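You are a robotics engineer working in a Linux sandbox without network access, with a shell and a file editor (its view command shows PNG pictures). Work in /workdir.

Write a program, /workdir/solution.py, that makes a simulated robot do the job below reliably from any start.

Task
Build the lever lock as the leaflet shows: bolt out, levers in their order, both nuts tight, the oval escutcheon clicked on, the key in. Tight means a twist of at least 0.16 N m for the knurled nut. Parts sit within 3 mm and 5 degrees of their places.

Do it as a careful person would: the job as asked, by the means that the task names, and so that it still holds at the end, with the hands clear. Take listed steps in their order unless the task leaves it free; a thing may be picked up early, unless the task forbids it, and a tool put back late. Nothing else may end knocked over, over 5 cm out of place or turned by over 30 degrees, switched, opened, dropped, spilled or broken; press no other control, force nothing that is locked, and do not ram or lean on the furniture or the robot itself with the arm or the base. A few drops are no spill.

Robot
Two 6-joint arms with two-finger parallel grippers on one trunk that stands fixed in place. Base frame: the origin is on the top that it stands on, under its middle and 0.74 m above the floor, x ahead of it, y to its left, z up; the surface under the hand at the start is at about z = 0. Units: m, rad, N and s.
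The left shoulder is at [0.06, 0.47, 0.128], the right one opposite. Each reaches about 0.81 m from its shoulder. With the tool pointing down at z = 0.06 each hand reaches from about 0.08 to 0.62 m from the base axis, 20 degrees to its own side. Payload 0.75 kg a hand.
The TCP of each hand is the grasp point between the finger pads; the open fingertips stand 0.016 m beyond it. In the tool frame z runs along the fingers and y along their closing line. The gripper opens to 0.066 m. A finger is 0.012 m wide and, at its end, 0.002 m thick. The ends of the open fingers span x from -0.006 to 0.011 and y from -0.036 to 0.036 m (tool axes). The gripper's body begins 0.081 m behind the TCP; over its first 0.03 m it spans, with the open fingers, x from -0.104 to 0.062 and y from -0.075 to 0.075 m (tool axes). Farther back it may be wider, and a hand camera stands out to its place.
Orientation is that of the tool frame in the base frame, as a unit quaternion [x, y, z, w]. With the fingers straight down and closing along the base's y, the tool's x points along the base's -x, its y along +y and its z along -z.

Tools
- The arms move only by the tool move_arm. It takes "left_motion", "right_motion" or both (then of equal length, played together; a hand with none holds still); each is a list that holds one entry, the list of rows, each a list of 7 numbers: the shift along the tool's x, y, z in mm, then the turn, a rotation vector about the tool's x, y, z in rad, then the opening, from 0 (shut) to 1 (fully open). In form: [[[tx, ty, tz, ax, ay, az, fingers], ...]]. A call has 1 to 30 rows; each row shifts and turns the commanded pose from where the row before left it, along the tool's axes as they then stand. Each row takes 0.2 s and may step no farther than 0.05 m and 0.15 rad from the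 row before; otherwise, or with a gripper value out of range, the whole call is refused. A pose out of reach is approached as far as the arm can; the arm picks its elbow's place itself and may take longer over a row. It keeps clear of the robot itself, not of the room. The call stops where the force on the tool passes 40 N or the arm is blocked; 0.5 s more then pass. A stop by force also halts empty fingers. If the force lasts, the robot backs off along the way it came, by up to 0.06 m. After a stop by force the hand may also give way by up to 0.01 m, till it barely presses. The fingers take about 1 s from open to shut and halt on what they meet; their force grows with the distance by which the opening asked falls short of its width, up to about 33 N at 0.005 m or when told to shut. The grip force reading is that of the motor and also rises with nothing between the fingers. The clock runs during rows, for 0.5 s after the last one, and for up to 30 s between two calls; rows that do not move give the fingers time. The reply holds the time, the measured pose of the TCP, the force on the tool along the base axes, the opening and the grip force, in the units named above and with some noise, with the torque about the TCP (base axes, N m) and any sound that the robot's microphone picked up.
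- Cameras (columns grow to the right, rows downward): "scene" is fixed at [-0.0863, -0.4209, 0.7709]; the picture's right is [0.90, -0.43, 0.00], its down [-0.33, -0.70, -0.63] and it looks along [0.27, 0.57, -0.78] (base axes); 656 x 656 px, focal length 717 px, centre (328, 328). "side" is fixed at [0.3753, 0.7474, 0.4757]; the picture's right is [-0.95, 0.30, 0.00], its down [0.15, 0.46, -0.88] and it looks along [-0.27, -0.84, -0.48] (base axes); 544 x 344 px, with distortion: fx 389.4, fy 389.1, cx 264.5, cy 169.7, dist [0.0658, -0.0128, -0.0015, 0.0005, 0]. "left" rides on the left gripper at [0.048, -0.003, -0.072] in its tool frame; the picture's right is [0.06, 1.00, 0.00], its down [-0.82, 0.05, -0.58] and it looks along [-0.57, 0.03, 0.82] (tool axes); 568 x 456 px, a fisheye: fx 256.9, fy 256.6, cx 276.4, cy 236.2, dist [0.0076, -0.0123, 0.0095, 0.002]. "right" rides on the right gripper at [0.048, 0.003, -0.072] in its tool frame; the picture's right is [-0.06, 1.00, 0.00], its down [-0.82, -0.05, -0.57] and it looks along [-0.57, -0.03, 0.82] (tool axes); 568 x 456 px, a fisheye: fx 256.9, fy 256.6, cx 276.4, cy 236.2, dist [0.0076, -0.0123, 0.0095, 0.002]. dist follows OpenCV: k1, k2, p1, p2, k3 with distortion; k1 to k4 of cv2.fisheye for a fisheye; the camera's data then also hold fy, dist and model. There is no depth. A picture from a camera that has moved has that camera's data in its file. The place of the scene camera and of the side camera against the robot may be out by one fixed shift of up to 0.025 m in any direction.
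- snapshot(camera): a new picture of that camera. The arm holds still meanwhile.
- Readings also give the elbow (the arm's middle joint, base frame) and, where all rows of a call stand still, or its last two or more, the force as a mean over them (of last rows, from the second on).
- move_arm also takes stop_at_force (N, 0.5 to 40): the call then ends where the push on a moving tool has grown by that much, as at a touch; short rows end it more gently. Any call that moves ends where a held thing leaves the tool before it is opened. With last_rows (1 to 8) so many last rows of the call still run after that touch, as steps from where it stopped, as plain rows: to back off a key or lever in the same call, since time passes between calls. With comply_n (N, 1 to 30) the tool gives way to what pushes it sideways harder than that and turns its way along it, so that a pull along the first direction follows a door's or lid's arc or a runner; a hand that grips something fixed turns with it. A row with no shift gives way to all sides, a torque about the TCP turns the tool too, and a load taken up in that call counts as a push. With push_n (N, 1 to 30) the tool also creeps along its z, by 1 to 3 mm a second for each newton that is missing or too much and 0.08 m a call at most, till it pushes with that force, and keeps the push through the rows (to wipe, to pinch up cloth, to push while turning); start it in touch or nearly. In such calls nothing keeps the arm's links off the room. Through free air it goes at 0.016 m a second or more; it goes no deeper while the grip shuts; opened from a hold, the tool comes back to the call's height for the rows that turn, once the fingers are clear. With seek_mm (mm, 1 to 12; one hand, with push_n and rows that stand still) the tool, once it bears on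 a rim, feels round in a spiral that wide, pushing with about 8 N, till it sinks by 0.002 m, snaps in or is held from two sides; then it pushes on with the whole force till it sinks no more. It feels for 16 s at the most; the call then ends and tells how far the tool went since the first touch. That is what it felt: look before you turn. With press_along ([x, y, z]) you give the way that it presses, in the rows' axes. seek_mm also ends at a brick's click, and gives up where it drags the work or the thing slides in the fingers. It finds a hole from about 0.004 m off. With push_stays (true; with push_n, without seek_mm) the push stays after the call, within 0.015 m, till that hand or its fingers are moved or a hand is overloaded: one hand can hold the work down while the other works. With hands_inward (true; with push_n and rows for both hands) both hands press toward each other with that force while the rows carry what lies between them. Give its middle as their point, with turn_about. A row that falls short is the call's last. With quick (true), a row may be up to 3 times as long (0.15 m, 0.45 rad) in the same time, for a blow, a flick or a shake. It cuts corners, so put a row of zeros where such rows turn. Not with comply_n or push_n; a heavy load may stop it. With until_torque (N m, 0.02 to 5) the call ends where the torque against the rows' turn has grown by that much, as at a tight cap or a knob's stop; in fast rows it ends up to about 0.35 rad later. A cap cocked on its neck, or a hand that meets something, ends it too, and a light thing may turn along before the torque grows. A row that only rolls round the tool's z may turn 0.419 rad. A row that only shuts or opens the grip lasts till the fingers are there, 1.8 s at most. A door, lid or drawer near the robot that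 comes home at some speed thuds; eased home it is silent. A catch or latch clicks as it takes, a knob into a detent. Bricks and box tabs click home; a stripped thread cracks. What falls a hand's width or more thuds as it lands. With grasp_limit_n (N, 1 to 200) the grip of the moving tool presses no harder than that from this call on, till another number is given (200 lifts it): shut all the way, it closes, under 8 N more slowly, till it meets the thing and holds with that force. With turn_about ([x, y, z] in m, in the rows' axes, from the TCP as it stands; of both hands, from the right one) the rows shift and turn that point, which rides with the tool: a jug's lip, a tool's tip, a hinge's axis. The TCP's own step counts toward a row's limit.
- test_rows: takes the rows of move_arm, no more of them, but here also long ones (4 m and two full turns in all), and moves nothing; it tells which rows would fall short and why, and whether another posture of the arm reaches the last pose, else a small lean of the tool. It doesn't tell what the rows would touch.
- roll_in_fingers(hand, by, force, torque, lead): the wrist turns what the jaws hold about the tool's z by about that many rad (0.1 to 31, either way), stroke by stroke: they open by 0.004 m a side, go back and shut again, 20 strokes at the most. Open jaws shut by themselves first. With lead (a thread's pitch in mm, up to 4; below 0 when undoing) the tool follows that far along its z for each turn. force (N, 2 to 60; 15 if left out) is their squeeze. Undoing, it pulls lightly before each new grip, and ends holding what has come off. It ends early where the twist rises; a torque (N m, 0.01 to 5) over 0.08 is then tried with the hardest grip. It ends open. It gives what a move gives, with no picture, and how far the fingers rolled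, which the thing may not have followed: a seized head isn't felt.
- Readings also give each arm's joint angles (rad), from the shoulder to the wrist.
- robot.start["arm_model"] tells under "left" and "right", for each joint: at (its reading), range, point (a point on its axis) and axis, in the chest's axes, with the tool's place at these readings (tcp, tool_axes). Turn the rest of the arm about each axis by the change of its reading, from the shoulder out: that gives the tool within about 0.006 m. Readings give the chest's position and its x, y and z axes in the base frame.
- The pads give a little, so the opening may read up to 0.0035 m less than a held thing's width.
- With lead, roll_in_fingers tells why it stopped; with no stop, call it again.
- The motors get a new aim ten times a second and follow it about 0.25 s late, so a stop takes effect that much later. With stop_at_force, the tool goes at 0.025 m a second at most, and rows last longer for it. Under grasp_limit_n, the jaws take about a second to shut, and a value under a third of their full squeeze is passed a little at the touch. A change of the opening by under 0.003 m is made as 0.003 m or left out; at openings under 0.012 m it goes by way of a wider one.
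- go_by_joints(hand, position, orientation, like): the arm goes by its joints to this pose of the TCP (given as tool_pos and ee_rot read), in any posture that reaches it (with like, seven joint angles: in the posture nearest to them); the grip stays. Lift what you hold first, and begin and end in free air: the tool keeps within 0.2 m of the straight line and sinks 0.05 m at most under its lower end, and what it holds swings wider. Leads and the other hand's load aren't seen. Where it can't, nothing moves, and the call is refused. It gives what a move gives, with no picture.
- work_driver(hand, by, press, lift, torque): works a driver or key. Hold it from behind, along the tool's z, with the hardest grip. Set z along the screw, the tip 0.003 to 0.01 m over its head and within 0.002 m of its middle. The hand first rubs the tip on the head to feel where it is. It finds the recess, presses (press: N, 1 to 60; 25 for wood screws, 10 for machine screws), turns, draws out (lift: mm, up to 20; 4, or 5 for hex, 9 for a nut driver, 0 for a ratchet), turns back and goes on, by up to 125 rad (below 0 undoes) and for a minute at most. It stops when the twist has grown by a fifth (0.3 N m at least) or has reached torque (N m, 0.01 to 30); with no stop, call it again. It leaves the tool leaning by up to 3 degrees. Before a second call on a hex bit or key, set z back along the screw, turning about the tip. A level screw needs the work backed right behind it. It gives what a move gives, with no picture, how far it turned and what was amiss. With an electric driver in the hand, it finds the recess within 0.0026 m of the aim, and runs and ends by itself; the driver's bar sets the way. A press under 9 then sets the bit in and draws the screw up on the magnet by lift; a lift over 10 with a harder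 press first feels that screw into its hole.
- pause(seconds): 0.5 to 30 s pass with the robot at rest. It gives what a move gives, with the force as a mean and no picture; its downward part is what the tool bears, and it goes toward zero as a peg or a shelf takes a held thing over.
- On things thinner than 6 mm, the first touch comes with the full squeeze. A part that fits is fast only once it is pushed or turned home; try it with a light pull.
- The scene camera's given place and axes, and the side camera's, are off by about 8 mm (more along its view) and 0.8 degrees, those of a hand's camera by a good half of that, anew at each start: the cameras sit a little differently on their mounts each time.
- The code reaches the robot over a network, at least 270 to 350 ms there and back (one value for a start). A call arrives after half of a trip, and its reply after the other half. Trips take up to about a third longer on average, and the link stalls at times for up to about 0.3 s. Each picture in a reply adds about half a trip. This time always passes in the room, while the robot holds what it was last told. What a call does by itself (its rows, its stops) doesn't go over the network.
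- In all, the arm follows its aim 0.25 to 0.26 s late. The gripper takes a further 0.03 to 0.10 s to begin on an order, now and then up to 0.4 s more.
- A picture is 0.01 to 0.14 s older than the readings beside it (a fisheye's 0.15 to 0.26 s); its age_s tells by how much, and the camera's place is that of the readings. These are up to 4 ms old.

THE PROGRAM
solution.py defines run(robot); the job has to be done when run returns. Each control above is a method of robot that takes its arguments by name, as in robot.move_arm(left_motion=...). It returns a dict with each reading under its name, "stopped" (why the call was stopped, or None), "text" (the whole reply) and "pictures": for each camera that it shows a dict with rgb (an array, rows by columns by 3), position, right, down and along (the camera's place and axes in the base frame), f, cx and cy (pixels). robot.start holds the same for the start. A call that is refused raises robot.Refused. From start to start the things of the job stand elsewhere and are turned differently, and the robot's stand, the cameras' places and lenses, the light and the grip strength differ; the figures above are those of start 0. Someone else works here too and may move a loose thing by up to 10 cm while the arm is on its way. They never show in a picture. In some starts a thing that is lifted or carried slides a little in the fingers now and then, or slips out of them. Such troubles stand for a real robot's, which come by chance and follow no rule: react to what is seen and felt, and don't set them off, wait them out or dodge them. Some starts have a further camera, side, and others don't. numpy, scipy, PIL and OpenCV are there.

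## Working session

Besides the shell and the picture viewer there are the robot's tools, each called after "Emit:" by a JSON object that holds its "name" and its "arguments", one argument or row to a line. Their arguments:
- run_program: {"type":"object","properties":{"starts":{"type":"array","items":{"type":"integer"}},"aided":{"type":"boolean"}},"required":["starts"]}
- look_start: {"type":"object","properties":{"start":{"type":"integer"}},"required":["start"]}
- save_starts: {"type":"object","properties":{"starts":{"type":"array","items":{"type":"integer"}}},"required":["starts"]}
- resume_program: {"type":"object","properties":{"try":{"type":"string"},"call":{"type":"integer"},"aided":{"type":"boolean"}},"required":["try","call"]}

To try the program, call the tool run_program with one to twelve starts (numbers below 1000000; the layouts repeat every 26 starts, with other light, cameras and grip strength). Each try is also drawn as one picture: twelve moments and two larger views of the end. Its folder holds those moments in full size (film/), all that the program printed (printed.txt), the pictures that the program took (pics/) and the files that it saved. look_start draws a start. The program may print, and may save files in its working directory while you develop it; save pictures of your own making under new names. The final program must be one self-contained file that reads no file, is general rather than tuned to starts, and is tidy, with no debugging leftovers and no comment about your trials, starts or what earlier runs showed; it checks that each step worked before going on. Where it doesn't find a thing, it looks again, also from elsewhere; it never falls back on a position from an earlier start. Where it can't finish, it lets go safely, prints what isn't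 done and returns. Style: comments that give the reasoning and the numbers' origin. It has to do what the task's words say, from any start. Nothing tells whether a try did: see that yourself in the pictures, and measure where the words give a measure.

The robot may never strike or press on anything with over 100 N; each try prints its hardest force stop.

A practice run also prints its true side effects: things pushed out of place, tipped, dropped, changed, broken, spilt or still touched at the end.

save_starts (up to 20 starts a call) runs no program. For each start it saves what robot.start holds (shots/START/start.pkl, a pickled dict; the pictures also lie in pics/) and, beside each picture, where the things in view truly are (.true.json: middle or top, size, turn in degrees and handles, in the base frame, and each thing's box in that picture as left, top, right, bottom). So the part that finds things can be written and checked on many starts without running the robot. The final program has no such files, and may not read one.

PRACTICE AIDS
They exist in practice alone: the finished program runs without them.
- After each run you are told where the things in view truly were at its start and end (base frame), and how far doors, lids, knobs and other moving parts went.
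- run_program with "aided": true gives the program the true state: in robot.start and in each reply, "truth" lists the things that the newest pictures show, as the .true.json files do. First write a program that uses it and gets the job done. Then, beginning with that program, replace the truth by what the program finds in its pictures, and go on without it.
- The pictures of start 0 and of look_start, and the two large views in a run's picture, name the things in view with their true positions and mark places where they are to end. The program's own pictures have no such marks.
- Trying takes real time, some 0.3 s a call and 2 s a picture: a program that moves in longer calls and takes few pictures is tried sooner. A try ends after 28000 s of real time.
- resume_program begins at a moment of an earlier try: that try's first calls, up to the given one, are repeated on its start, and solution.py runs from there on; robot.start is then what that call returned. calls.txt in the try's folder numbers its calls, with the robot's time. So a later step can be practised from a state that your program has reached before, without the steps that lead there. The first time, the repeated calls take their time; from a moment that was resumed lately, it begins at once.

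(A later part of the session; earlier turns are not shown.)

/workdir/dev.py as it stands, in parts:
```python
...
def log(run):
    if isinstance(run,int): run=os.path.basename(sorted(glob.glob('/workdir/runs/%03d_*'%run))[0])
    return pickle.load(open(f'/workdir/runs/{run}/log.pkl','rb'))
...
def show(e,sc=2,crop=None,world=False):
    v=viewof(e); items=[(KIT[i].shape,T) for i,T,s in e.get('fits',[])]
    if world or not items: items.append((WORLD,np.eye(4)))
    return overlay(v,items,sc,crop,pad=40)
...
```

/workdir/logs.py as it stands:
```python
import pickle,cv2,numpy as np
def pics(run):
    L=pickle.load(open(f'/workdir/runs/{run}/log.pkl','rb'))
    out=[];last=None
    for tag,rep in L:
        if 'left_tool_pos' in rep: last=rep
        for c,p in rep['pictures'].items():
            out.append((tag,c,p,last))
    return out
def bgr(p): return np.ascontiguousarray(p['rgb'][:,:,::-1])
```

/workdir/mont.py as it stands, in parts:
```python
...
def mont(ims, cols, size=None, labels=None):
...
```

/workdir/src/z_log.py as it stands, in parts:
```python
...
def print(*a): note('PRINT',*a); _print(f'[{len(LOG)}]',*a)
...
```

```bash
cd /workdir && sed -n 999,1260p runs/017_start13/notes.txt | cut -c1-200
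```

```text
[602] ===== nut 2474 s
[602] -- find
[603] move 245.1 miss [-0.38  0.56 -1.27] 0.59deg F [-1.3, 0.8, -0.4] open 66.0
[604]   world 0.76 n99 jump [ 0.46 -0.9   0.78  0.11  0.04  0.01]
[604]   examine nut at [ 123. -232.    7.] 1 [(1.11, 0), (1.11, 0), (0.92, 179), (0.91, 179)] | err [ 0.7  0.5 -0.3] yaw -149.6 tilt 0.3/0
[604] inspect nut True [ 122.7 -231.5    6.7] y0 t0
[604] take right 0.5 lean 0 [  0.    0.   22.5   0.  180.    0. ] 39.4 [  -5. -105.    0.    0.    0.    0.] 10.0s
[604] -- pick
[607] move 575.5 miss [-3.05  0.19 -2.61] 1.69deg F [0.0, -0.8, 0.0] open 66.0
[608] move 307.1 miss [ 1.27 -0.62 -2.91] 0.80deg F [1.2, 0.1, -0.4] open 38.9
[609]   world 0.91 n53 jump [-0.17  0.67 -0.04 -0.09 -0.    0.02]
[609]   track nut 0.73 n90 d [-0.46  0.24  1.07 -0.1  -0.29  0.57] | err [0.2 0.7 0.8] yaw -149.0 tilt 0.3/0
[609]   rating 0.94
[610] move 29.1 miss [-0.24 -0.14  0.18] 0.27deg F [-0.6, -0.5, -0.7] open 38.9
[611]   world 0.84 n37 jump [-0.13  0.03 -0.27 -0.04 -0.    0.01]
[611]   track nut 0.75 n87 d [-0.36  0.26  0.79 -0.01 -0.4   0.04] | err [-0.2  1.   1.6] yaw -149.0 tilt 0.4/0
[612] move 11.7 miss [ 0.34 -0.38 -0.14] 0.22deg F [-1.8, -0.4, -0.6] open 38.9
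[613] grip 0 -> 21.4 21.8
[614] move 20.0 miss [-1.   -1.81 -4.22] 0.71deg F [0.4, 0.9, -1.2] open 21.4
[615]   world 0.87 n41 jump [-0.05 -0.03 -0.06 -0.01  0.01 -0.  ]
[615]   hand nut 0.69 n60  d [ 0.98 -0.04  0.15 -0.05  0.62  0.01] seat [  80.96 -281.43   -7.47   -0.51   -0.22    0.89] | err [-1.1  0.6  1.5] yaw -158.1 tilt 0.6/1
[615] -- set_down
[616] move 179.8 miss [ 1.45 -0.87  0.14] 0.97deg F [0.8, 1.8, -0.6] open 21.4
[617]   world 0.64 n294 jump [-0.25  0.7   1.08 -0.11  0.07 -0.03]
[617]   hand nut 0.70 n60  d [ 0.    0.01 -0.11 -0.03  0.57 -0.07] seat [ -43.76 -154.24  -14.03   -0.12   -1.37    0.33] | err [-0.9  1.8  1. ] yaw -157.7 tilt 1.4/0
[618] move 6.2 miss [-0.85 -2.01 -1.37] 0.64deg F [-1.2, -2.5, -0.1] open 21.4
[619] move 2.6 miss [ 1.64  0.92 -0.2 ] 0.38deg F [0.2, -0.1, -0.3] open 21.4
[620] move 1.9 miss [ 0.92 -0.05 -0.48] 0.17deg F [-0.3, -0.3, -0.2] open 21.4
[621] move 5.6 miss [0.2  1.03 1.52] 0.31deg F [0.1, -1.2, 3.1] open 21.4
[622] grip 33.4 -> 33.3 0.0
[623] move 35.0 miss [ 0.37 -0.71 -4.03] 0.53deg F [0.4, 1.5, -0.2] open 33.3
[624] grip 66.0 -> 66.0 0.0
[624] -- find
[625] move 445.4 miss [-1.88 -0.58 -1.4 ] 1.61deg F [-1.1, 0.1, 0.6] open 66.0
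[627] move 486.2 miss [  3.82   4.6  -10.15] 1.30deg F [-0.3, 2.1, -1.0] open 66.0
[628]   world 0.71 n333 jump [ 2.05 -0.6   0.55  0.07  0.34  0.24]
[628]   examine nut at [  -5. -105.    7.] 1 [(1.06, 0), (1.04, 0), (0.79, 179), (0.78, 179)] | err [-1.9  1.7  0.1] yaw -157.3 tilt 0.1/0
[628] inspect nut True [  -4.9 -103.3    7.1] y-0 t0
[628] take left 7.9 lean 0 [ -0.    0.   22.5  -0.  180.    0. ] 39.4 None 1.2s
[628] -- pick
[629] move 11.4 miss [ 0.12  2.14 -7.29] 1.01deg F [-0.7, -0.5, -1.3] open 38.9
[630]   world 0.62 n562 jump [ 0.3  -0.26 -0.25  0.15  0.03  0.06]
[630]   track nut 0.78 n87 d [ 0.25 -0.32 -0.06  0.03 -0.48 -0.2 ] | err [-1.7  1.3  0.1] yaw -157.5 tilt 0.5/0
[630]   rating 1.06
[631] move 26.1 miss [-0.43 -1.01  4.25] 0.26deg F [0.0, -0.1, 0.0] open 38.9
[632] move 4.4 miss [-0.41  0.69  1.21] 0.13deg F [-0.7, 2.7, -0.7] open 38.9
[633]   world 0.63 n453 jump [-0.39 -0.02 -0.1   0.05  0.01  0.05]
[633]   track nut 0.81 n84 d [ 0.11 -0.12  0.39  0.22 -0.3  -0.16] | err [-1.6  1.2  0.4] yaw -157.6 tilt 0.4/0
[634] move 13.0 miss [-0.2   0.78  0.34] 0.16deg F [-1.1, 3.6, -0.3] open 38.9
[635] grip 0 -> 21.4 21.7
[636] move 20.0 miss [-0.49  1.04 -4.68] 0.48deg F [0.1, 0.0, -1.0] open 21.4
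[637]   world 0.62 n517 jump [ 0.12 -0.12 -0.02  0.06  0.02  0.03]
[637]   hand nut 0.73 n55  d [ 0.13  0.01 -0.26 -0.08 -1.12 -0.01] seat [ -46.11 -151.3    -9.36    0.32    1.24   -0.54] | err [-1.   1.7  0.6] yaw -157.5 tilt 1.3/0
[637] -- lead_in
[639] move 161.0 miss [-1.37 -1.52  1.12] 0.81deg F [0.0, -1.4, -0.5] open 21.4
[640]   world 0.59 n477 jump [ 1.3  -0.37 -0.11  0.13  0.1  -0.21]
[640]   hand nut 0.86 n55  d [ 0.17  0.   -0.13  0.   -0.42  0.01] seat [  -0.58   -0.77   20.07   -0.12   -0.43 -149.71] | err [-0.6  1.3  0.1] yaw -157.7 tilt 0.3/2
[641] move 6.1 miss [-0.12  0.91  1.32] 0.10deg F [0.2, -0.1, 0.3] open 21.4
[642] move 1.6 miss [-0.64 -0.43  0.01] 0.26deg F [-1.1, -0.2, -0.5] open 21.4
[643]   world 0.59 n461 jump [-0.21 -0.08  0.2   0.07  0.02  0.02]
[643]   hand nut 0.86 n55  d [-0.03 -0.01  0.02  0.   -0.08 -0.02] seat [  -0.74   -0.46   13.83    0.29   -0.06 -149.87] | err [-0.8  1.5 -0.2] yaw -156.9 tilt 0.2/1
[644] move 4.9 miss [ 0.25 -0.29  0.9 ] 0.24deg F [-0.2, -0.4, -0.1] open 21.4
[645]   world 0.56 n430 jump [ 0.21 -0.06  0.23  0.06  0.03 -0.04]
[645]   hand nut 0.89 n55  d [-0.02  0.01 -0.01  0.01  0.16  0.01] seat [   0.4    -0.15    9.65   -0.05   -0.09 -150.16] | err [-0.6  1.9 -0.3] yaw -157.2 tilt 0.1/2
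[645] -- screw_down
[646] rolled 16.755 6
[647]   world 0.63 n412 jump [ 0.98 -0.29 -0.19  0.04  0.13  0.08]
[647]   track nut 0.65 n80 d [ 0.29  0.25 -3.91 -0.07  0.19  0.24] | err [0.3 1.3 0.1] yaw -130.8 tilt 0.2/0
[648] move 2.1 miss [-1.15  2.43 -0.52] 0.53deg F [1.1, -1.5, -0.9] open 34.7
[649] move 2.7 miss [-0.02 -1.6   0.87] 0.47deg F [0.4, -1.6, -0.2] open 34.7
[650] move 1.8 miss [-0.51  0.47 -0.44] 0.17deg F [0.8, 0.6, -0.3] open 34.7
[651] STOPPED roll_in_fingers it turns too hard, or the strokes slip, at about 0.18 N m
[651] rolled 17.349 8
[652]   world 0.56 n493 jump [ 0.32  0.68  0.2  -0.05 -0.02  0.01]
[652]   track nut 0.78 n82 d [ 0.2   0.31 -0.43 -0.82  0.85  0.37] | err [ 0.3  0.4 -1.1] yaw -139.6 tilt 1.2/0
[653] move 5.8 miss [ 0.62  2.53 -1.35] 0.55deg F [0.6, 0.2, -0.2] open 65.6
[654] move 2.9 miss [ 0.06 -0.88  0.16] 0.38deg F [1.8, -0.5, -0.1] open 65.6
[655] STOPPED roll_in_fingers the twist at the wrist rose to the torque asked for
[655] rolled 5.952 4
[656]   world 0.61 n468 jump [ 0.59 -0.8   0.46  0.12  0.18  0.09]
[656]   track nut 0.80 n80 d [ 0.62 -0.05 -0.59 -0.28  1.    0.08] | err [-0.3  1.  -0.6] yaw 80.1 tilt 1.0/0
[657] move 5.2 miss [ 0.31 -0.15 -1.14] 0.11deg F [0.9, -1.1, 0.6] open 54.6
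[658] STOPPED roll_in_fingers the twist at the wrist rose to the torque asked for
[658] rolled 0.96 2
[659]   world 0.56 n500 jump [ 0.3   0.48 -0.58 -0.09  0.03 -0.02]
[659]   track nut 0.82 n81 d [ 0.26 -0.25 -0.99 -0.92  1.57  0.17] | err [-0.6  0.9 -1. ] yaw 82.2 tilt 1.8/0
[660] move 35.0 miss [-0.27  1.38 -1.36] 0.40deg F [-0.1, 0.0, -0.4] open 66.0
[661] grip 66.0 -> 66.0 0.0
[661] -- check_seat
[662]   world 0.63 n619 jump [ 0.09 -0.13 -0.09  0.15 -0.02 -0.06]
[662]   track nut 0.85 n82 d [ 0.53 -0.01 -0.72 -0.09  1.28  0.03] | err [-0.3  1.  -0.7] yaw 82.0 tilt 1.3/0
[662] ===== nut 3082 s
[662] -- find
[664] move 323.0 miss [-2.44 -1.85 -1.14] 1.03deg F [-0.1, 0.3, -0.3] open 66.0
[665] move 238.4 miss [ 2.03 -2.44 -1.46] 0.85deg F [0.5, -0.2, -0.2] open 66.0
[666]   world 0.61 n89 jump [ 1.16  0.27  1.08  0.04  0.22 -0.06]
[666]   examine nut at [  20. -334.   -5.] 1 [(0.98, 0), (0.96, 0), (0.71, 179), (0.71, 179)] | err [-0.6  0.5  0.2] yaw 82.1 tilt 0.1/0
[666] inspect nut True [  19.4 -332.5   -4.8] y10 t0
[666] take right 0.5 lean 0 [  0.    0.   22.5 180.   -0.   -0. ] 39.4 [  -5. -105.    0.    0.    0.    0.] 8.9s
[666] -- pick
[667] move 8.3 miss [-0.46  1.09  0.32] 0.32deg F [1.2, 1.5, 1.3] open 38.9
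[668]   world 0.60 n94 jump [ 0.09 -0.1   0.15  0.03 -0.01 -0.07]
[668]   track nut 0.74 n89 d [-0.06 -0.09 -0.1   0.02  0.05  0.67] | err [-0.6  0.7  0.1] yaw -67.3 tilt 0.1/0
[668]   rating 1.05
[669] move 33.3 miss [ 0.33 -0.59 -0.47] 0.29deg F [-0.5, -0.7, 0.0] open 38.9
[670]   world 0.64 n78 jump [ 0.11 -0.24  0.13 -0.    0.04  0.06]
[670]   track nut 0.80 n85 d [ 0.36  0.05  0.51 -0.07  0.05  0.03] | err [-0.8  0.4  0.6] yaw -67.2 tilt 0.1/0
[671] move 10.9 miss [ 0.4  -0.3  -0.15] 0.20deg F [-0.4, 1.4, 0.0] open 38.9
[672] grip 0 -> 21.4 21.9
[673] move 20.0 miss [-1.45 -2.19 -0.9 ] 0.33deg F [-0.7, -0.2, -1.0] open 21.4
[674]   world 0.62 n65 jump [-0.16 -0.02 -0.07  0.   -0.03 -0.  ]
[674]   hand nut 0.77 n60  d [-0.51  0.05 -0.32  0.05  0.25 -0.11] seat [  52.23 -286.96  -17.54    0.19    0.07 -139.1 ] | err [-0.8  0.   0.5] yaw -67.1 tilt 0.2/0
[674] -- set_down
[676] move 230.8 miss [ 0.33 -2.88 -2.61] 1.00deg F [-0.7, -2.2, 0.2] open 21.4
[677]   world 0.53 n295 jump [ 2.15 -0.49 -0.27 -0.03  0.23 -0.08]
[677]   hand nut 0.81 n56  d [ 0.18  0.08 -1.11  0.18 -1.34 -0.02] seat [ 32.04 -59.8  -16.42  -1.18  -1.8   -0.02] | err [0.8 1.3 0.6] yaw -67.0 tilt 2.1/4
[678] move 4.8 miss [-0.39  0.86 -0.75] 0.28deg F [-0.7, -1.0, 0.1] open 21.4
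[679] move 5.3 miss [1.1  0.94 2.04] 0.36deg F [-0.1, -1.5, 3.0] open 21.4
[680] grip 33.4 -> 33.3 0.1
[681] move 35.0 miss [-0.52 -1.04 -4.82] 0.48deg F [0.5, 0.5, -0.3] open 33.3
[682] grip 66.0 -> 66.0 0.1
[682] -- find
[684] move 442.2 miss [-1.75 -1.26 -3.82] 1.53deg F [-1.1, 0.5, -1.4] open 66.0
[686] move 484.9 miss [ 3.97  2.74 -8.66] 1.30deg F [0.3, 1.3, -1.4] open 66.0
[687]   world 0.72 n365 jump [ 0.45  0.8   0.72  0.08  0.15 -0.28]
[687]   examine nut at [  -5. -105.    7.] 1 [(1.05, 0), (1.04, 0), (0.77, 179), (0.76, 179)] | err [0.9 1.5 0.2] yaw -56.9 tilt 0.1/0
[687] inspect nut True [  -3.1 -103.5    7.2] y10 t0
[687] take left 7.9 lean 0 [ -0.   -0.   22.5 180.   -0.   -0. ] 39.4 None 0.3s
[687] -- pick
[689] move 11.5 miss [ 0.11  1.01 -3.9 ] 0.53deg F [-0.4, 0.6, -0.8] open 38.9
[690]   world 0.60 n324 jump [ 0.14 -0.31  0.67  0.05  0.03 -0.09]
[690]   track nut 0.78 n87 d [-0.07  0.11 -0.91  0.17  0.29  0.44] | err [ 1.   1.5 -0.7] yaw 153.5 tilt 0.3/0
[690]   rating 1.07
[691] move 29.3 miss [-0.34 -0.96  1.87] 0.14deg F [0.6, -1.5, -0.1] open 38.9
[692]   world 0.68 n224 jump [-0.19 -1.12  0.15  0.24  0.07 -0.05]
[692]   track nut 0.81 n84 d [ 0.02  0.09  0.01 -0.09  0.22  0.  ] | err [ 1.   1.4 -0.7] yaw 153.5 tilt 0.2/0
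[693] move 13.8 miss [-0.39  2.08 -2.36] 0.47deg F [-0.7, 1.8, -1.3] open 38.9
[694] move 3.2 miss [ 0.5  -2.72  1.11] 0.59deg F [1.2, -3.4, -0.4] open 38.9
[695] grip 0 -> 21.4 22.1
[696] move 20.0 miss [ 0.63  0.58 -3.05] 0.29deg F [-0.2, -1.1, -0.9] open 21.4
[697]   world 0.65 n223 jump [-0.02  0.7   0.06 -0.13 -0.03  0.01]
[697]   hand nut 0.72 n56  d [-0.47 -0.06 -0.12 -0.01  0.71  0.02] seat [  32.32  -55.13   -8.99    1.37    0.56 -139.47] | err [ 1.2  0.8 -1. ] yaw 155.5 tilt 1.1/0
[697] -- lead_in
[698] move 70.0 miss [ 0.06 -1.79  1.85] 0.60deg F [0.6, -1.7, 0.0] open 21.4
[699]   world 0.72 n407 jump [ 0.2   0.33  0.75 -0.14  0.03 -0.06]
[699]   hand nut 0.79 n56  d [-0.08 -0.02 -0.12 -0.05  0.45  0.05] seat [  -0.24   -1.78   19.98    0.32   -0.52 -149.86] | err [ 0.7  1.3 -1. ] yaw 155.1 tilt 0.5/1
[700] move 6.2 miss [-0.55  0.29  1.89] 0.21deg F [0.2, -1.3, 0.4] open 21.4
[701] move 2.0 miss [0.08 0.61 0.81] 0.25deg F [0.5, 0.0, -0.7] open 21.4
[702]   world 0.70 n401 jump [-0.18 -0.61 -0.28  0.15 -0.    0.  ]
[702]   hand nut 0.75 n57  d [ 0.54  0.08 -0.07  0.13 -1.43 -0.02] seat [   0.54    0.14   14.97   -1.81   -0.34 -149.81] | err [ 0.7  1.2 -1. ] yaw 155.2 tilt 1.4/1
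[703] move 1.5 miss [-0.11  1.01 -0.  ] 0.36deg F [-0.9, 1.0, -0.6] open 21.4
[704] move 1.0 miss [0.77 0.27 0.12] 0.22deg F [0.5, 1.0, -0.3] open 21.4
[705] move 0.8 miss [ 0.99  0.56 -0.72] 0.34deg F [0.2, 1.6, -0.3] open 21.4
[706] move 1.3 miss [-1.04 -0.74  0.31] 0.22deg F [0.0, -0.6, 0.2] open 21.4
[707]   world 0.67 n386 jump [ 0.07  0.45  0.38 -0.11 -0.   -0.02]
[707]   hand nut 0.75 n57  d [-0.01  0.06  0.05  0.09 -0.12 -0.01] seat [  -1.37   -0.47   13.97   -0.2    -0.01 -150.14] | err [ 0.7  0.5 -1. ] yaw 154.9 tilt 0.2/0
[708] move 1.4 miss [ 0.34 -0.66 -0.01] 0.30deg F [0.0, -1.4, 0.1] open 21.4
[709]   world 0.68 n395 jump [ 0.01  0.13  0.04 -0.04  0.01 -0.04]
[709]   hand nut 0.77 n57  d [ 0.02  0.    0.03  0.02 -0.1  -0.04] seat [   0.24   -0.67   13.97   -0.26   -0.34 -150.01] | err [ 0.3  1.4 -1. ] yaw 155.0 tilt 0.3/0
[710] move 5.0 miss [-0.44  1.23 -0.03] 0.06deg F [1.3, 1.0, -0.2] open 21.4
[711]   world 0.66 n382 jump [-0.08 -0.09 -0.1   0.01  0.   -0.02]
[711]   hand nut 0.80 n57  d [-0.21 -0.09  0.01 -0.2   0.58 -0.02] seat [  -0.31    1.2     9.08    0.8    -0.12 -149.94] | err [ 0.6  1.2 -0.9] yaw 155.1 tilt 0.6/0
[711] -- screw_down
[712] STOPPED roll_in_fingers the grip shut on nothing
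[712] rolled 4.538 2
[713]   world 0.57 n540 jump [ 0.11  0.63 -0.14 -0.03  0.07 -0.13]
[713]   track nut 0.11 n20 d [-0.1   0.07 -3.74 -0.05 -0.06  0.02] | err [ 68.9 -29.9  27.6] yaw -148.0 tilt 0.1/43
[713] PRINT Trouble: the nut has come off its stud
[713] -- put_away
[714] grip 4.0 -> 4.1 0.0
[715] move 15.3 miss [-0.7   2.54 -3.81] 0.75deg F [0.2, 0.8, -0.5] open 4.1
[715] -- put_away
[715] -- find
[716] move 35.0 miss [ 0.14  1.14 -2.77] 0.67deg F [-0.5, 1.0, -0.6] open 65.5
[717]   world 0.66 n626 jump [ 0.45  0.12  0.08  0.02  0.13 -0.15]
[717]   examine nut at [-34. -48.  37.] 1 [(0.64, 91), (0.62, 90), (0.48, 90), (0.47, 90)] | err [ 59.2 -27.1  27.6] yaw 33.3 tilt 91.2/43
[717] inspect nut True [-43.8 -45.1  36.6] y-179 t90
[717] take left 0.5 lean 0 [-13.     0.    12.65  -0.    90.     0.  ] 39.4 [ -12.  -105.    11.7    0.    90.     0. ] 23.2s
[717] -- pick
[719] move 21.0 miss [ 0.06 -0.59 -0.25] 0.21deg F [-0.1, 1.1, -0.9] open 39.4
[720]   world 0.63 n524 jump [ 1.01 -0.04 -0.21  0.01  0.06 -0.18]
[720]   track nut 0.31 n80 d [ 0.61 10.1  -9.29  1.57 -0.26  0.05] | err [ 68.7 -36.8  27.1] yaw 31.8 tilt 89.7/43
[720] PRINT Trouble: the nut is not where it was
[720] -- put_away
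[721] grip 43.4 -> 43.3 0.1
[722] move 5.0 miss [-0.17 -0.14 -0.58] 0.05deg F [0.3, 0.6, -0.3] open 43.3
[722] -- put_away
[722] -- find
[723] move 3.5 miss [ 0.98 -0.11 -0.11] 0.23deg F [0.4, -0.5, -0.2] open 66.0
[724]   world 0.63 n528 jump [ 0.15 -0.08 -0.06  0.02  0.04  0.01]
[724]   examine nut at [-44. -45.  37.] 1 [(0.46, 90), (0.43, 90), (0.39, 89), (0.29, 0)] | err [ 73.5 -38.   38.7] yaw -59.3 tilt 90.3/43
[726] move 10.5 miss [-0.61 -0.9  -0.72] 0.23deg F [-0.8, -0.9, 0.4] open 66.0
[727]   world 0.67 n510 jump [ 0.34 -0.29  0.58  0.09  0.11 -0.18]
[727]   examine nut at [-44. -45.  37.] 2 [(0.3, 89), (0.23, 90), (0.2, 0), (0.2, 179)] | err [ 73.  -33.9  38.3] yaw 130.9 tilt 89.9/43
[727] inspect nut False [-43.8 -45.1  36.6] y-179 t90
[728] move 89.3 miss [-0.17  1.36  0.38] 0.21deg F [-0.5, 0.4, -0.5] open 66.0
[729]   world 0.68 n626 jump [ 0.85 -0.33  0.13  0.04  0.19  0.06]
[731] move 10.3 miss [ 0.39 -0.66 -0.22] 0.21deg F [1.1, -0.8, 0.5] open 66.0
[732]   world 0.66 n782 jump [ 1.23 -0.56 -0.41  0.19  0.14 -0.  ]
[734] move 15.2 miss [-0.06  2.17  1.36] 0.36deg F [-1.2, 3.8, -1.2] open 66.0
[735]   world 0.64 n641 jump [ 2.11 -0.43 -0.24 -0.01  0.15 -0.15]
[735]   examine nut at [-106.  -16.    6.] 3 [(0.86, 179), (0.86, 179), (0.73, 0), (0.72, 0)] | err [-1.4  0.8 -0.9] yaw -145.7 tilt 179.8/43
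[735]   examine nut at [54. -2.  6.] 3 [(0.47, 90), (0.43, 90), (0.42, 90), (0.28, 90)] | err [ 16.  -35.5 -19.9] yaw -99.5 tilt 90.1/0
[735]   examine nut at [128.  50.   6.] 3 [(0.12, 89), (0.1, 90), (0.09, 0), (0.09, 0)] | err [ 76.  -12.7 -20.3] yaw -88.8 tilt 90.0/0
[735]   examine nut at [-132. -298.    6.] 3 [(0.07, 179), (0.06, 179), (-0.01, 90), (-0.02, 93)] | err [ -20.5 -263.3   -2.1] yaw 50.3 tilt 180.0/43
[735]   examine nut at [  98. -300.    6.] 3 [(0.11, 179), (0.1, 179), (-0.12, 89), (-0.13, 90)] | err [ 185.8 -263.1   -2.5] yaw 81.0 tilt 180.0/43
[735]   examine nut at [-20. 296.   6.] 3 [(0.4, 142), (0.37, 144), (0.35, 154), (0.12, 37)] | err [-45.9 240.2 -32.2] yaw -107.6 tilt 142.9/0
[735] search nut [-104.4  -17.2    8.1] y175 t180
[736] move 136.0 miss [ 1.28 -1.87  0.22] 0.46deg F [0.8, -1.1, -0.5] open 66.0
[737]   world 0.59 n399 jump [ 1.09  0.    0.25  0.03 -0.08 -0.26]
[737]   examine nut at [-104.  -17.    8.] 1 [(0.66, 0), (0.64, 90), (0.63, 0), (0.56, 90)] | err [-0.5  0.5 -1.8] yaw -137.5 tilt 0.2/43
[739] move 8.3 miss [-1.12  0.82  0.14] 0.18deg F [1.2, -0.7, -0.4] open 66.0
[740]   world 0.53 n532 jump [ 0.18 -0.33  1.11  0.08  0.21  0.08]
[740]   examine nut at [-104.  -17.    8.] 2 [(0.71, 0), (0.69, 0), (0.52, 90), (0.5, 89)] | err [-0.6  0.5 -1.9] yaw -137.2 tilt 0.1/43
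[740] inspect nut True [-103.6  -17.5    7.1] y11 t0
[740] take left 7.9 lean 0 [  0.    0.   22.5 180.   -0.   -0. ] 39.4 None 0.6s
[740] -- pick
[742] move 7.2 miss [ 0.47 -0.98  0.4 ] 0.29deg F [0.4, -0.6, -0.3] open 38.9
[743]   world 0.51 n411 jump [ 1.22  0.39 -0.37  0.06  0.15  0.14]
[743]   track nut 0.51 n87 d [ 0.52 -0.36  0.6  -0.08  0.07 -0.32] | err [-1.2  0.4 -1.3] yaw 72.5 tilt 0.1/43
[743]   rating 0.70
[744] move 33.2 miss [-0.41 -0.55  0.5 ] 0.19deg F [-0.8, -0.9, -0.8] open 38.9
[745]   world 0.60 n342 jump [ 0.64 -0.13 -0.41  0.13  0.12  0.09]
[745]   track nut 0.46 n84 d [ 0.43 -0.42  0.16 -0.04 -0.08 -0.04] | err [-1.8  0.4 -1.2] yaw 72.4 tilt 0.1/43
[746] move 12.8 miss [ 0.38 -0.72  0.47] 0.25deg F [-0.1, -1.3, -0.3] open 38.9
[747] grip 0 -> 22.4 21.5
[748] move 20.0 miss [ 0.22 -1.17 -1.13] 0.16deg F [0.0, -4.0, -0.1] open 22.4
[749]   world 0.61 n297 jump [-0.16  0.31 -0.02 -0.05 -0.02  0.02]
[749]   hand nut 0.51 n57  d [-0.34  0.03  0.09  0.05  0.48 -0.07] seat [ -70.19   28.53   -5.09    0.63    0.25 -139.82] | err [-2.2  0.5 -1.1] yaw 70.2 tilt 0.5/42
[749] -- lead_in
[750] move 79.6 miss [-1.07  2.08 -1.1 ] 0.39deg F [-0.5, 1.1, -0.9] open 22.4
[751]   world 0.69 n425 jump [-0.77 -0.02  0.74 -0.06 -0.01 -0.18]
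[751]   hand nut 0.51 n58  d [ 0.13  0.02 -0.08  0.02 -0.11 -0.11] seat [  -0.38    2.66   17.07   -0.2     0.58 -149.82] | err [-0.4  1.6 -1.9] yaw 70.2 tilt 0.5/42
[752] move 4.0 miss [ 0.03  0.92 -2.03] 0.50deg F [0.7, -0.7, 0.0] open 22.4
[753] move 2.2 miss [ 0.28 -0.6  -1.57] 0.22deg F [1.3, -1.6, -0.8] open 22.4
[754] move 1.7 miss [ 0.43 -0.03 -0.61] 0.12deg F [-0.1, 0.7, -1.6] open 22.4
[755]   world 0.69 n406 jump [-0.21  0.16  0.15 -0.05 -0.02 -0.03]
[755]   hand nut 0.46 n58  d [-0.11 -0.16  0.14  0.02  0.13  0.09] seat [   0.41    0.4    13.38    0.28    0.27 -149.89] | err [-0.6  2.4 -1.6] yaw 70.1 tilt 0.3/42
[756] move 4.4 miss [ 0.02 -0.88  0.99] 0.21deg F [0.8, -1.4, 0.6] open 22.4
[757]   world 0.69 n376 jump [-0.02 -0.2   0.13  0.02  0.   -0.01]
[757]   hand nut 0.49 n58  d [-0.1   0.06  0.05 -0.05 -0.15  0.01] seat [   0.01   -1.28    9.92   -0.34   -0.38 -149.96] | err [-1.   1.8 -2.1] yaw 70.0 tilt 0.4/42
[757] -- screw_down
[758] STOPPED roll_in_fingers the grip shut on nothing
[758] rolled 4.538 2
[759]   world 0.62 n560 jump [ 0.26  0.46 -0.01 -0.02  0.11 -0.17]
[759]   track nut 0.17 n45 d [-0.03  0.01 -1.64 -0.15 -0.19  0.12] | err [-22.1  30.   32.6] yaw -69.9 tilt 0.2/0
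[759] PRINT Trouble: the nut has come off its stud
[759] -- put_away
[760] grip 4.0 -> 4.1 0.1
[761] move 10.9 miss [-0.84  0.75 -4.97] 0.59deg F [0.2, 0.0, 0.5] open 4.1
[761] -- put_away
[761] -- find
[762] move 37.3 miss [-0.71  0.81 -2.6 ] 0.36deg F [0.2, -0.4, -0.3] open 65.5
[763]   world 0.66 n632 jump [ 0.28  0.53 -0.06 -0.04  0.1  -0.1 ]
[763]   examine nut at [-34. -48.  40.] 1 [(0.54, 90), (0.53, 90), (0.46, 90), (0.36, 89)] | err [-31.8  32.8  29.7] yaw 111.4 tilt 90.8/0
[765] move 10.5 miss [ 0.67  0.31 -0.71] 0.31deg F [0.6, 0.7, 0.0] open 65.5
[766]   world 0.69 n710 jump [ 1.08 -0.22  0.06  0.07  0.11  0.03]
[766]   examine nut at [-34. -48.  40.] 2 [(0.48, 90), (0.35, 90), (0.35, 90), (0.31, 179)] | err [-34.5  27.1  29.6] yaw 109.8 tilt 90.6/0
[766] inspect nut False [-34.1 -48.   39.6] y0 t0
[767] move 88.8 miss [ 0.04 -0.8   0.59] 0.41deg F [1.2, -2.0, 0.8] open 65.5
[768]   world 0.70 n859 jump [ 0.77  0.83 -0.73 -0.08  0.07  0.09]
[770] move 10.7 miss [-0.29  0.1  -0.34] 0.19deg F [-0.3, -0.5, -0.8] open 65.5
```

```bash
cd /workdir && cat > t.py <<'E'
from dev import *
L=log('017_start13')
ims=[]
for n in (645,647,709,711,713,757,759,799):
    e=L[n-1]
    if 'cam' not in e: print(n,e['kind']); continue
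    ims.append(cv2.resize(show(e,2,(140,130,440,400)),None,fx=0.8,fy=0.8))
cv2.imwrite('v/a.png',mont(ims,4))
for n in (646,651,655,658,712,758,800):
    r=L[n-1]['rep']; print(n,L[n-1]['args'],r['text'][:900]); print(L[n-2]['rep']['left_tool_pos'] if 'left_tool_pos' in L[n-2]['rep'] else '')
E
python3 t.py; cat mont.py
```

```text
646 {'hand': 'left', 'by': 20, 'force': 15, 'lead': 1.0, 'torque': 0.25} time_s: 1628.6
left_tool_pos: [0.2485, 0.1244, 0.0637]
left_ee_rot: [0.982, -0.185, -0.02, 0.044]
left_wrist_force: [1.5, -1.7, -0.4]
left_mean force: [1.4, -1.93, -0.28]
left_torque: [0.04, 0.02, 0.04]
left_opening: 0.0347
left_finger_force: 0.1
left_joint angles: [1.028, 0.218, 0.0, 1.859, 0.101, 1.026, -2.538]
left_elbow: [0.1239, 0.365, 0.4079]
right_tool_pos: [0.3153, -0.4376, 0.1946]
right_ee_rot: [-0.018, 1.0, -0.012, 0.0]
right_wrist_force: [0.3, -0.3, 1.4]
right_mean force: [-0.17, 0.09, 0.13]
right_torque: [0.0, 0.02, -0.03]
right_opening: 0.066
right_finger_force: 0.1
right_joint angles: [0.145, -0.326, 0.0, 2.021, -0.023, 1.45, 0.11]
right_elbow: [0.0209, -0.4759, 0.4306]
chest position: [-0.0001, 0.0001, 0.128]
chest axes: [[1.0, 0.0, 0.0], [0.0, 1.0, 0.0], [0.0, 0.0, 1.0]]
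fingers rolled: 16.755
strokes: 6

651 {'hand': 'left', 'by': 20, 'force': 15, 'lead': 1.0, 'torque': 0.25} time_s: 1723.4
left_tool_pos: [0.2471, 0.1265, 0.0556]
left_ee_rot: [0.969, 0.246, -0.029, 0.023]
left_wrist_force: [0.5, 0.4, 0.4]
left_mean force: [0.03, -0.25, -0.23]
left_torque: [-0.04, -0.04, -0.07]
left_opening: 0.0656
left_finger_force: 0.1
left_joint angles: [1.037, 0.23, 0.0, 1.869, 0.08, 1.014, -1.651]
left_elbow: [0.124, 0.3609, 0.407]
right_tool_pos: [0.3153, -0.4376, 0.1945]
right_ee_rot: [-0.018, 1.0, -0.012, -0.001]
right_wrist_force: [0.3, 1.8, 0.6]
right_mean force: [-0.01, 0.06, 0.12]
right_torque: [0.01, -0.02, 0.02]
right_opening: 0.066
right_finger_force: 0.0
right_joint angles: [0.145, -0.326, 0.0, 2.021, -0.023, 1.45, 0.11]
right_elbow: [0.0209, -0.4759, 0.4306]
chest position: [-0.0001, 0.0001, 0.128]
chest axes: [[1.0, 0.0, 0.0], [0.0, 1.0, 0.0], [0.0, 0.0, 1.0]]
fingers rolled: 17.349
strokes: 8
stopped: it turns too hard, or the strokes slip, at about 0.18 N m
[0.2473, 0.1269, 0.0638]
655 {'hand': 'left', 'by': 20, 'force': 15, 'lead': 1.0, 'torque': 0.25} time_s: 1772.0
left_tool_pos: [0.2488, 0.121, 0.0614]
left_ee_rot: [0.74, 0.672, -0.032, 0.002]
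left_wrist_force: [0.7, -0.9, 0.0]
left_mean force: [0.35, -0.62, 0.07]
left_torque: [-0.01, 0.05, -0.03]
left_opening: 0.0546
left_finger_force: 0.1
left_joint angles: [1.044, 0.243, 0.0, 1.829, 0.072, 1.054, -0.66]
left_elbow: [0.1251, 0.358, 0.405]
right_tool_pos: [0.3153, -0.4376, 0.1945]
right_ee_rot: [-0.018, 1.0, -0.012, -0.001]
right_wrist_force: [-0.5, 0.5, -0.1]
right_mean force: [-0.2, -0.01, -0.02]
right_torque: [-0.03, 0.01, -0.01]
right_opening: 0.066
right_finger_force: 0.0
right_joint angles: [0.145, -0.326, 0.0, 2.021, -0.023, 1.45, 0.112]
right_elbow: [0.0209, -0.4759, 0.4306]
chest position: [-0.0001, 0.0001, 0.128]
chest axes: [[1.0, 0.0, 0.0], [0.0, 1.0, 0.0], [0.0, 0.0, 1.0]]
fingers rolled: 5.952
strokes: 4
stopped: the twist at the wrist rose to the torque asked for
[0.2474, 0.1261, 0.0614]
658 {'hand': 'left', 'by': 20, 'force': 15, 'lead': 1.0, 'torque': 0.25} time_s: 1801.2
left_tool_pos: [0.2493, 0.1271, 0.0592]
left_ee_rot: [0.965, 0.259, -0.025, 0.024]
left_wrist_force: [-0.4, 0.1, 0.0]
left_mean force: [-0.11, 0.07, 0.16]
left_torque: [-0.04, -0.01, 0.0]
left_opening: 0.066
left_finger_force: 0.1
left_joint angles: [1.035, 0.223, 0.0, 1.866, 0.072, 1.021, -1.618]
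left_elbow: [0.1241, 0.3628, 0.4069]
right_tool_pos: [0.3153, -0.4376, 0.1945]
right_ee_rot: [-0.017, 1.0, -0.012, -0.001]
right_wrist_force: [-0.1, 0.0, 0.3]
right_mean force: [0.0, -0.07, 0.01]
right_torque: [0.02, 0.0, -0.02]
right_opening: 0.066
right_finger_force: 0.1
right_joint angles: [0.145, -0.326, 0.0, 2.021, -0.023, 1.45, 0.112]
right_elbow: [0.0209, -0.4759, 0.4306]
chest position: [-0.0001, 0.0001, 0.128]
chest axes: [[1.0, 0.0, 0.0], [0.0, 1.0, 0.0], [0.0, 0.0, 1.0]]
fingers rolled: 0.96
strokes: 2
stopped: the twist at the wrist rose to the torque asked for
[0.2485, 0.1261, 0.0601]
712 {'hand': 'left', 'by': 20, 'force': 15, 'lead': 1.0, 'torque': 0.25} time_s: 1962.0
left_tool_pos: [0.1706, 0.0319, 0.0703]
left_ee_rot: [0.378, 0.925, -0.031, -0.014]
left_wrist_force: [0.0, -1.9, 0.4]
left_mean force: [0.34, -1.28, 0.63]
left_torque: [0.03, 0.04, -0.02]
left_opening: 0.0
left_finger_force: 0.6
left_joint angles: [1.297, 0.386, 0.0, 1.576, 0.066, 1.15, 0.496]
left_elbow: [0.1051, 0.3081, 0.3839]
right_tool_pos: [0.3176, -0.4357, 0.1936]
right_ee_rot: [-0.02, 1.0, -0.01, -0.001]
right_wrist_force: [-0.6, 0.0, 0.2]
right_mean force: [-0.1, 0.08, 0.14]
right_torque: [0.05, -0.02, 0.01]
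right_opening: 0.066
right_finger_force: 0.1
right_joint angles: [0.147, -0.316, 0.0, 2.016, -0.019, 1.447, 0.108]
right_elbow: [0.0242, -0.4748, 0.4321]
chest position: [-0.0001, 0.0001, 0.128]
chest axes: [[1.0, 0.0, 0.0], [0.0, 1.0, 0.0], [0.0, 0.0, 1.0]]
fingers rolled: 4.538
strokes: 2
stopped: the grip shut on nothing

758 {'hand': 'left', 'by': 20, 'force': 15, 'lead': 1.0, 'torque': 0.25} time_s: 2141.1
left_tool_pos: [0.1744, 0.0284, 0.0748]
left_ee_rot: [0.383, 0.923, -0.036, -0.01]
left_wrist_force: [0.3, -0.9, 0.7]
left_mean force: [0.57, -1.28, 0.56]
left_torque: [0.06, 0.03, -0.05]
left_opening: 0.0
left_finger_force: 11.2
left_joint angles: [1.29, 0.386, 0.0, 1.559, 0.068, 1.155, 0.475]
left_elbow: [0.1071, 0.3081, 0.3831]
right_tool_pos: [0.3177, -0.4356, 0.1933]
right_ee_rot: [-0.021, 1.0, -0.01, -0.002]
right_wrist_force: [0.2, -0.3, 0.1]
right_mean force: [0.06, 0.02, 0.03]
right_torque: [-0.01, 0.01, 0.03]
right_opening: 0.066
right_finger_force: 0.1
right_joint angles: [0.147, -0.314, 0.0, 2.014, -0.019, 1.447, 0.106]
right_elbow: [0.0242, -0.4748, 0.4321]
chest position: [-0.0001, 0.0001, 0.128]
chest axes: [[1.0, 0.0, 0.0], [0.0, 1.0, 0.0], [0.0, 0.0, 1.0]]
fingers rolled: 4.538
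strokes: 2
stopped: the grip shut on nothing

800 {'hand': 'left', 'by': 20, 'force': 15, 'lead': 1.0, 'torque': 0.25} time_s: 2274.1
left_tool_pos: [0.1709, 0.0291, 0.0674]
left_ee_rot: [0.214, 0.976, -0.043, -0.029]
left_wrist_force: [0.8, -1.6, 0.5]
left_mean force: [0.52, -1.59, 0.78]
left_torque: [0.05, 0.0, -0.01]
left_opening: 0.0
left_finger_force: 0.0
left_joint angles: [1.285, 0.389, 0.0, 1.583, 0.103, 1.126, 0.81]
left_elbow: [0.108, 0.3081, 0.3828]
right_tool_pos: [0.3177, -0.4356, 0.1933]
right_ee_rot: [-0.021, 1.0, -0.01, -0.002]
right_wrist_force: [-0.2, -0.1, -0.1]
right_mean force: [0.04, 0.18, -0.2]
right_torque: [0.02, 0.0, 0.0]
right_opening: 0.066
right_finger_force: 0.0
right_joint angles: [0.147, -0.314, 0.0, 2.014, -0.019, 1.447, 0.106]
right_elbow: [0.0242, -0.4748, 0.4321]
chest position: [-0.0001, 0.0001, 0.128]
chest axes: [[1.0, 0.0, 0.0], [0.0, 1.0, 0.0], [0.0, 0.0, 1.0]]
fingers rolled: 1.047
strokes: 1
stopped: the grip shut on nothing

import cv2, numpy as np
def mont(ims, cols, size=None, labels=None):
    out=[]
    for i,im in enumerate(ims):
        if isinstance(im,str): im=cv2.imread(im)
        if size: im=cv2.resize(im,size,interpolation=cv2.INTER_AREA if size[0]<im.shape[1] else cv2.INTER_CUBIC)
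        im=im.copy()
        if labels: cv2.putText(im,str(labels[i]),(4,18),0,0.6,(0,255,255),2)
        out.append(im)
    h=max(o.shape[0] for o in out); w=max(o.shape[1] for o in out)
    rows=(len(out)+cols-1)//cols
    M=np.zeros((rows*h,cols*w,3),np.uint8)
    for i,o in enumerate(out):
        M[(i//cols)*h:(i//cols)*h+o.shape[0],(i%cols)*w:(i%cols)*w+o.shape[1]]=o
    return M
```

View /workdir/v/a.png

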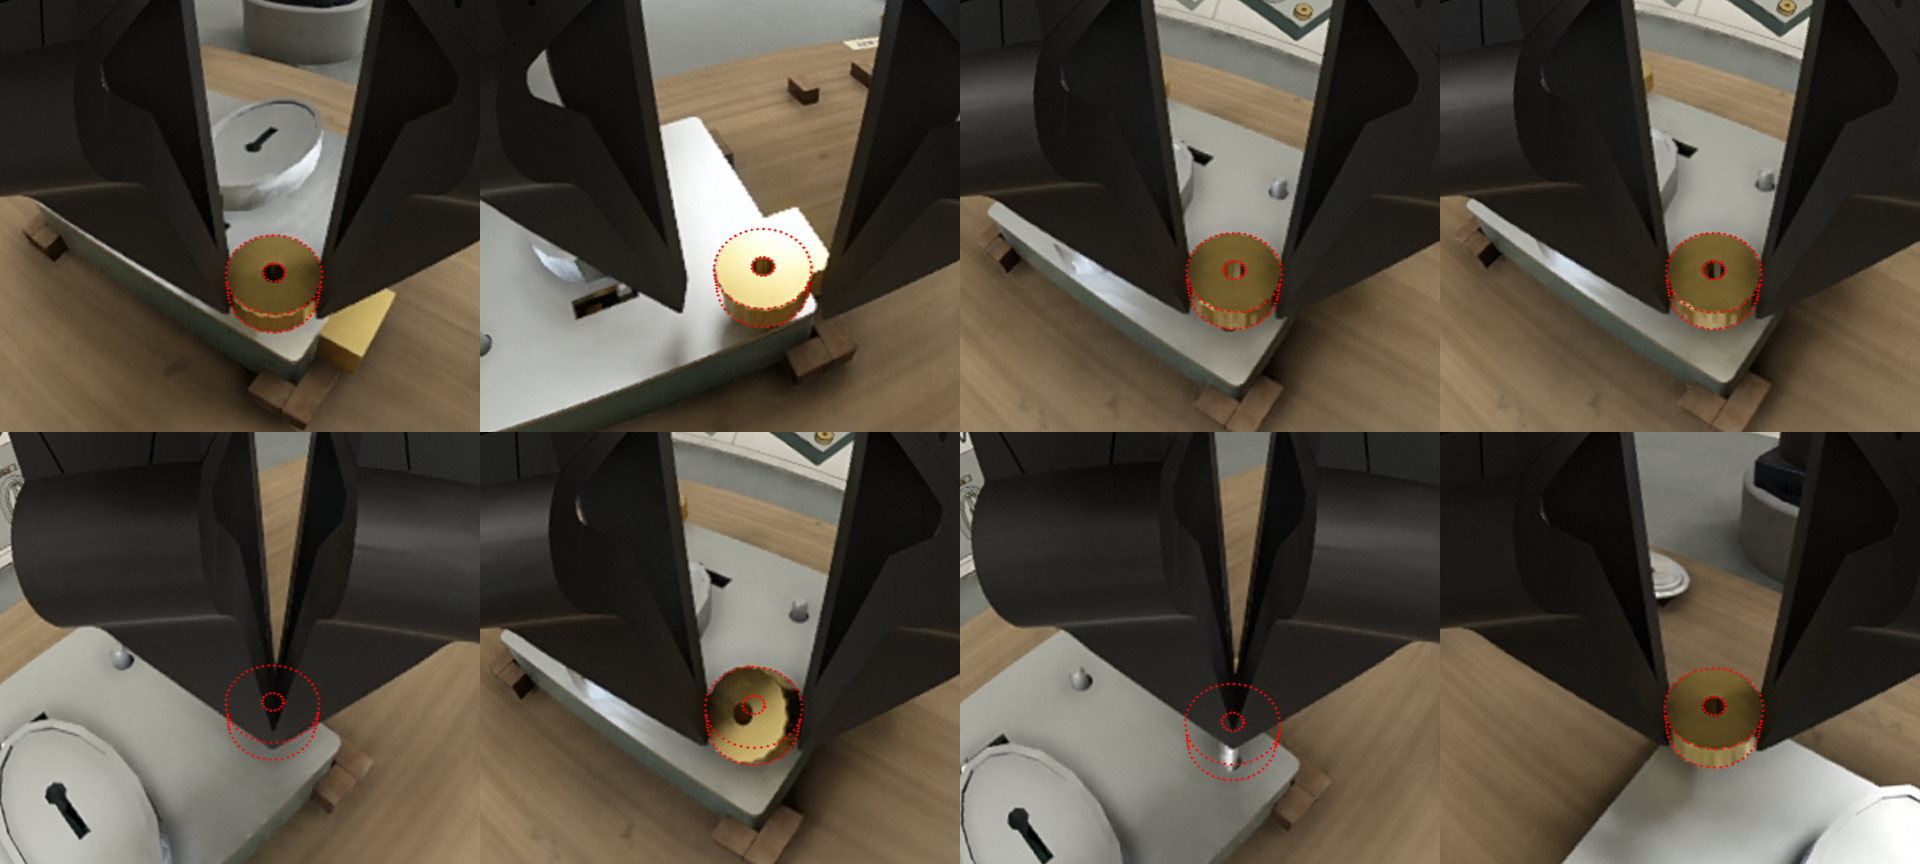

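```bash
cd /workdir && grep -c "screw_down" runs/*/notes.txt | grep -v ":0"; for r in $(grep -l "screw_down" runs/*/notes.txt); do echo $r; grep -B3 -A6 "screw_down" $r | grep -v "world\|move" | cut -c1-190; done; ls runs | head -40; ls old
```

```text
runs/017_start13/notes.txt:4
runs/017_start13/notes.txt
[645]   hand nut 0.89 n55  d [-0.02  0.01 -0.01  0.01  0.16  0.01] seat [   0.4    -0.15    9.65   -0.05   -0.09 -150.16] | err [-0.6  1.9 -0.3] yaw -157.2 tilt 0.1/2
[645] -- screw_down
[646] rolled 16.755 6
[647]   track nut 0.65 n80 d [ 0.29  0.25 -3.91 -0.07  0.19  0.24] | err [0.3 1.3 0.1] yaw -130.8 tilt 0.2/0
--
[711]   hand nut 0.80 n57  d [-0.21 -0.09  0.01 -0.2   0.58 -0.02] seat [  -0.31    1.2     9.08    0.8    -0.12 -149.94] | err [ 0.6  1.2 -0.9] yaw 155.1 tilt 0.6/0
[711] -- screw_down
[712] STOPPED roll_in_fingers the grip shut on nothing
[712] rolled 4.538 2
[713]   track nut 0.11 n20 d [-0.1   0.07 -3.74 -0.05 -0.06  0.02] | err [ 68.9 -29.9  27.6] yaw -148.0 tilt 0.1/43
[713] PRINT Trouble: the nut has come off its stud
[713] -- put_away
--
[757]   hand nut 0.49 n58  d [-0.1   0.06  0.05 -0.05 -0.15  0.01] seat [   0.01   -1.28    9.92   -0.34   -0.38 -149.96] | err [-1.   1.8 -2.1] yaw 70.0 tilt 0.4/42
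[757] -- screw_down
[758] STOPPED roll_in_fingers the grip shut on nothing
[758] rolled 4.538 2
[759]   track nut 0.17 n45 d [-0.03  0.01 -1.64 -0.15 -0.19  0.12] | err [-22.1  30.   32.6] yaw -69.9 tilt 0.2/0
[759] PRINT Trouble: the nut has come off its stud
[759] -- put_away
--
[799]   hand nut 0.75 n55  d [-0.02  0.01  0.06  0.01 -0.   -0.02] seat [   0.15    0.3     9.96   -0.     -0.26 -150.05] | err [ 0.1  1.3 -1. ] yaw 21.9 tilt 0.2/1
[799] -- screw_down
[800] STOPPED roll_in_fingers the grip shut on nothing
[800] rolled 1.047 1
[801]   track nut 0.24 n9 d [ 0.01  0.    0.65 -0.02 -0.01  0.01] | err [-8.  31.  31.4] yaw 1.0 tilt 0.0/90
[801] PRINT Trouble: the nut has come off its stud
[801] -- put_away
003_start4
004_start0
005_start2
006_start13
007_start0
008_start0
009_start0
009_start13
010_start0
011_start9
012_start9
013_start0
013_start1
013_start2
013_start3
013_start4
013_start5
014_start10
014_start13
014_start14
014_start15
014_start18
014_start19
014_start20
014_start21
014_start28
014_start29
014_start30
014_start6
015_start11
015_start12
015_start9
016_start1
016_start2
016_start3
016_start4
016_start8
016_start9
017_start1
017_start13
ex1.py
ex2.py
ex3.py
ex4.py
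ex5.py
ex6.py
exJ.py
ex_base.py
l_handling_v1.py
src_ctx_0921
```

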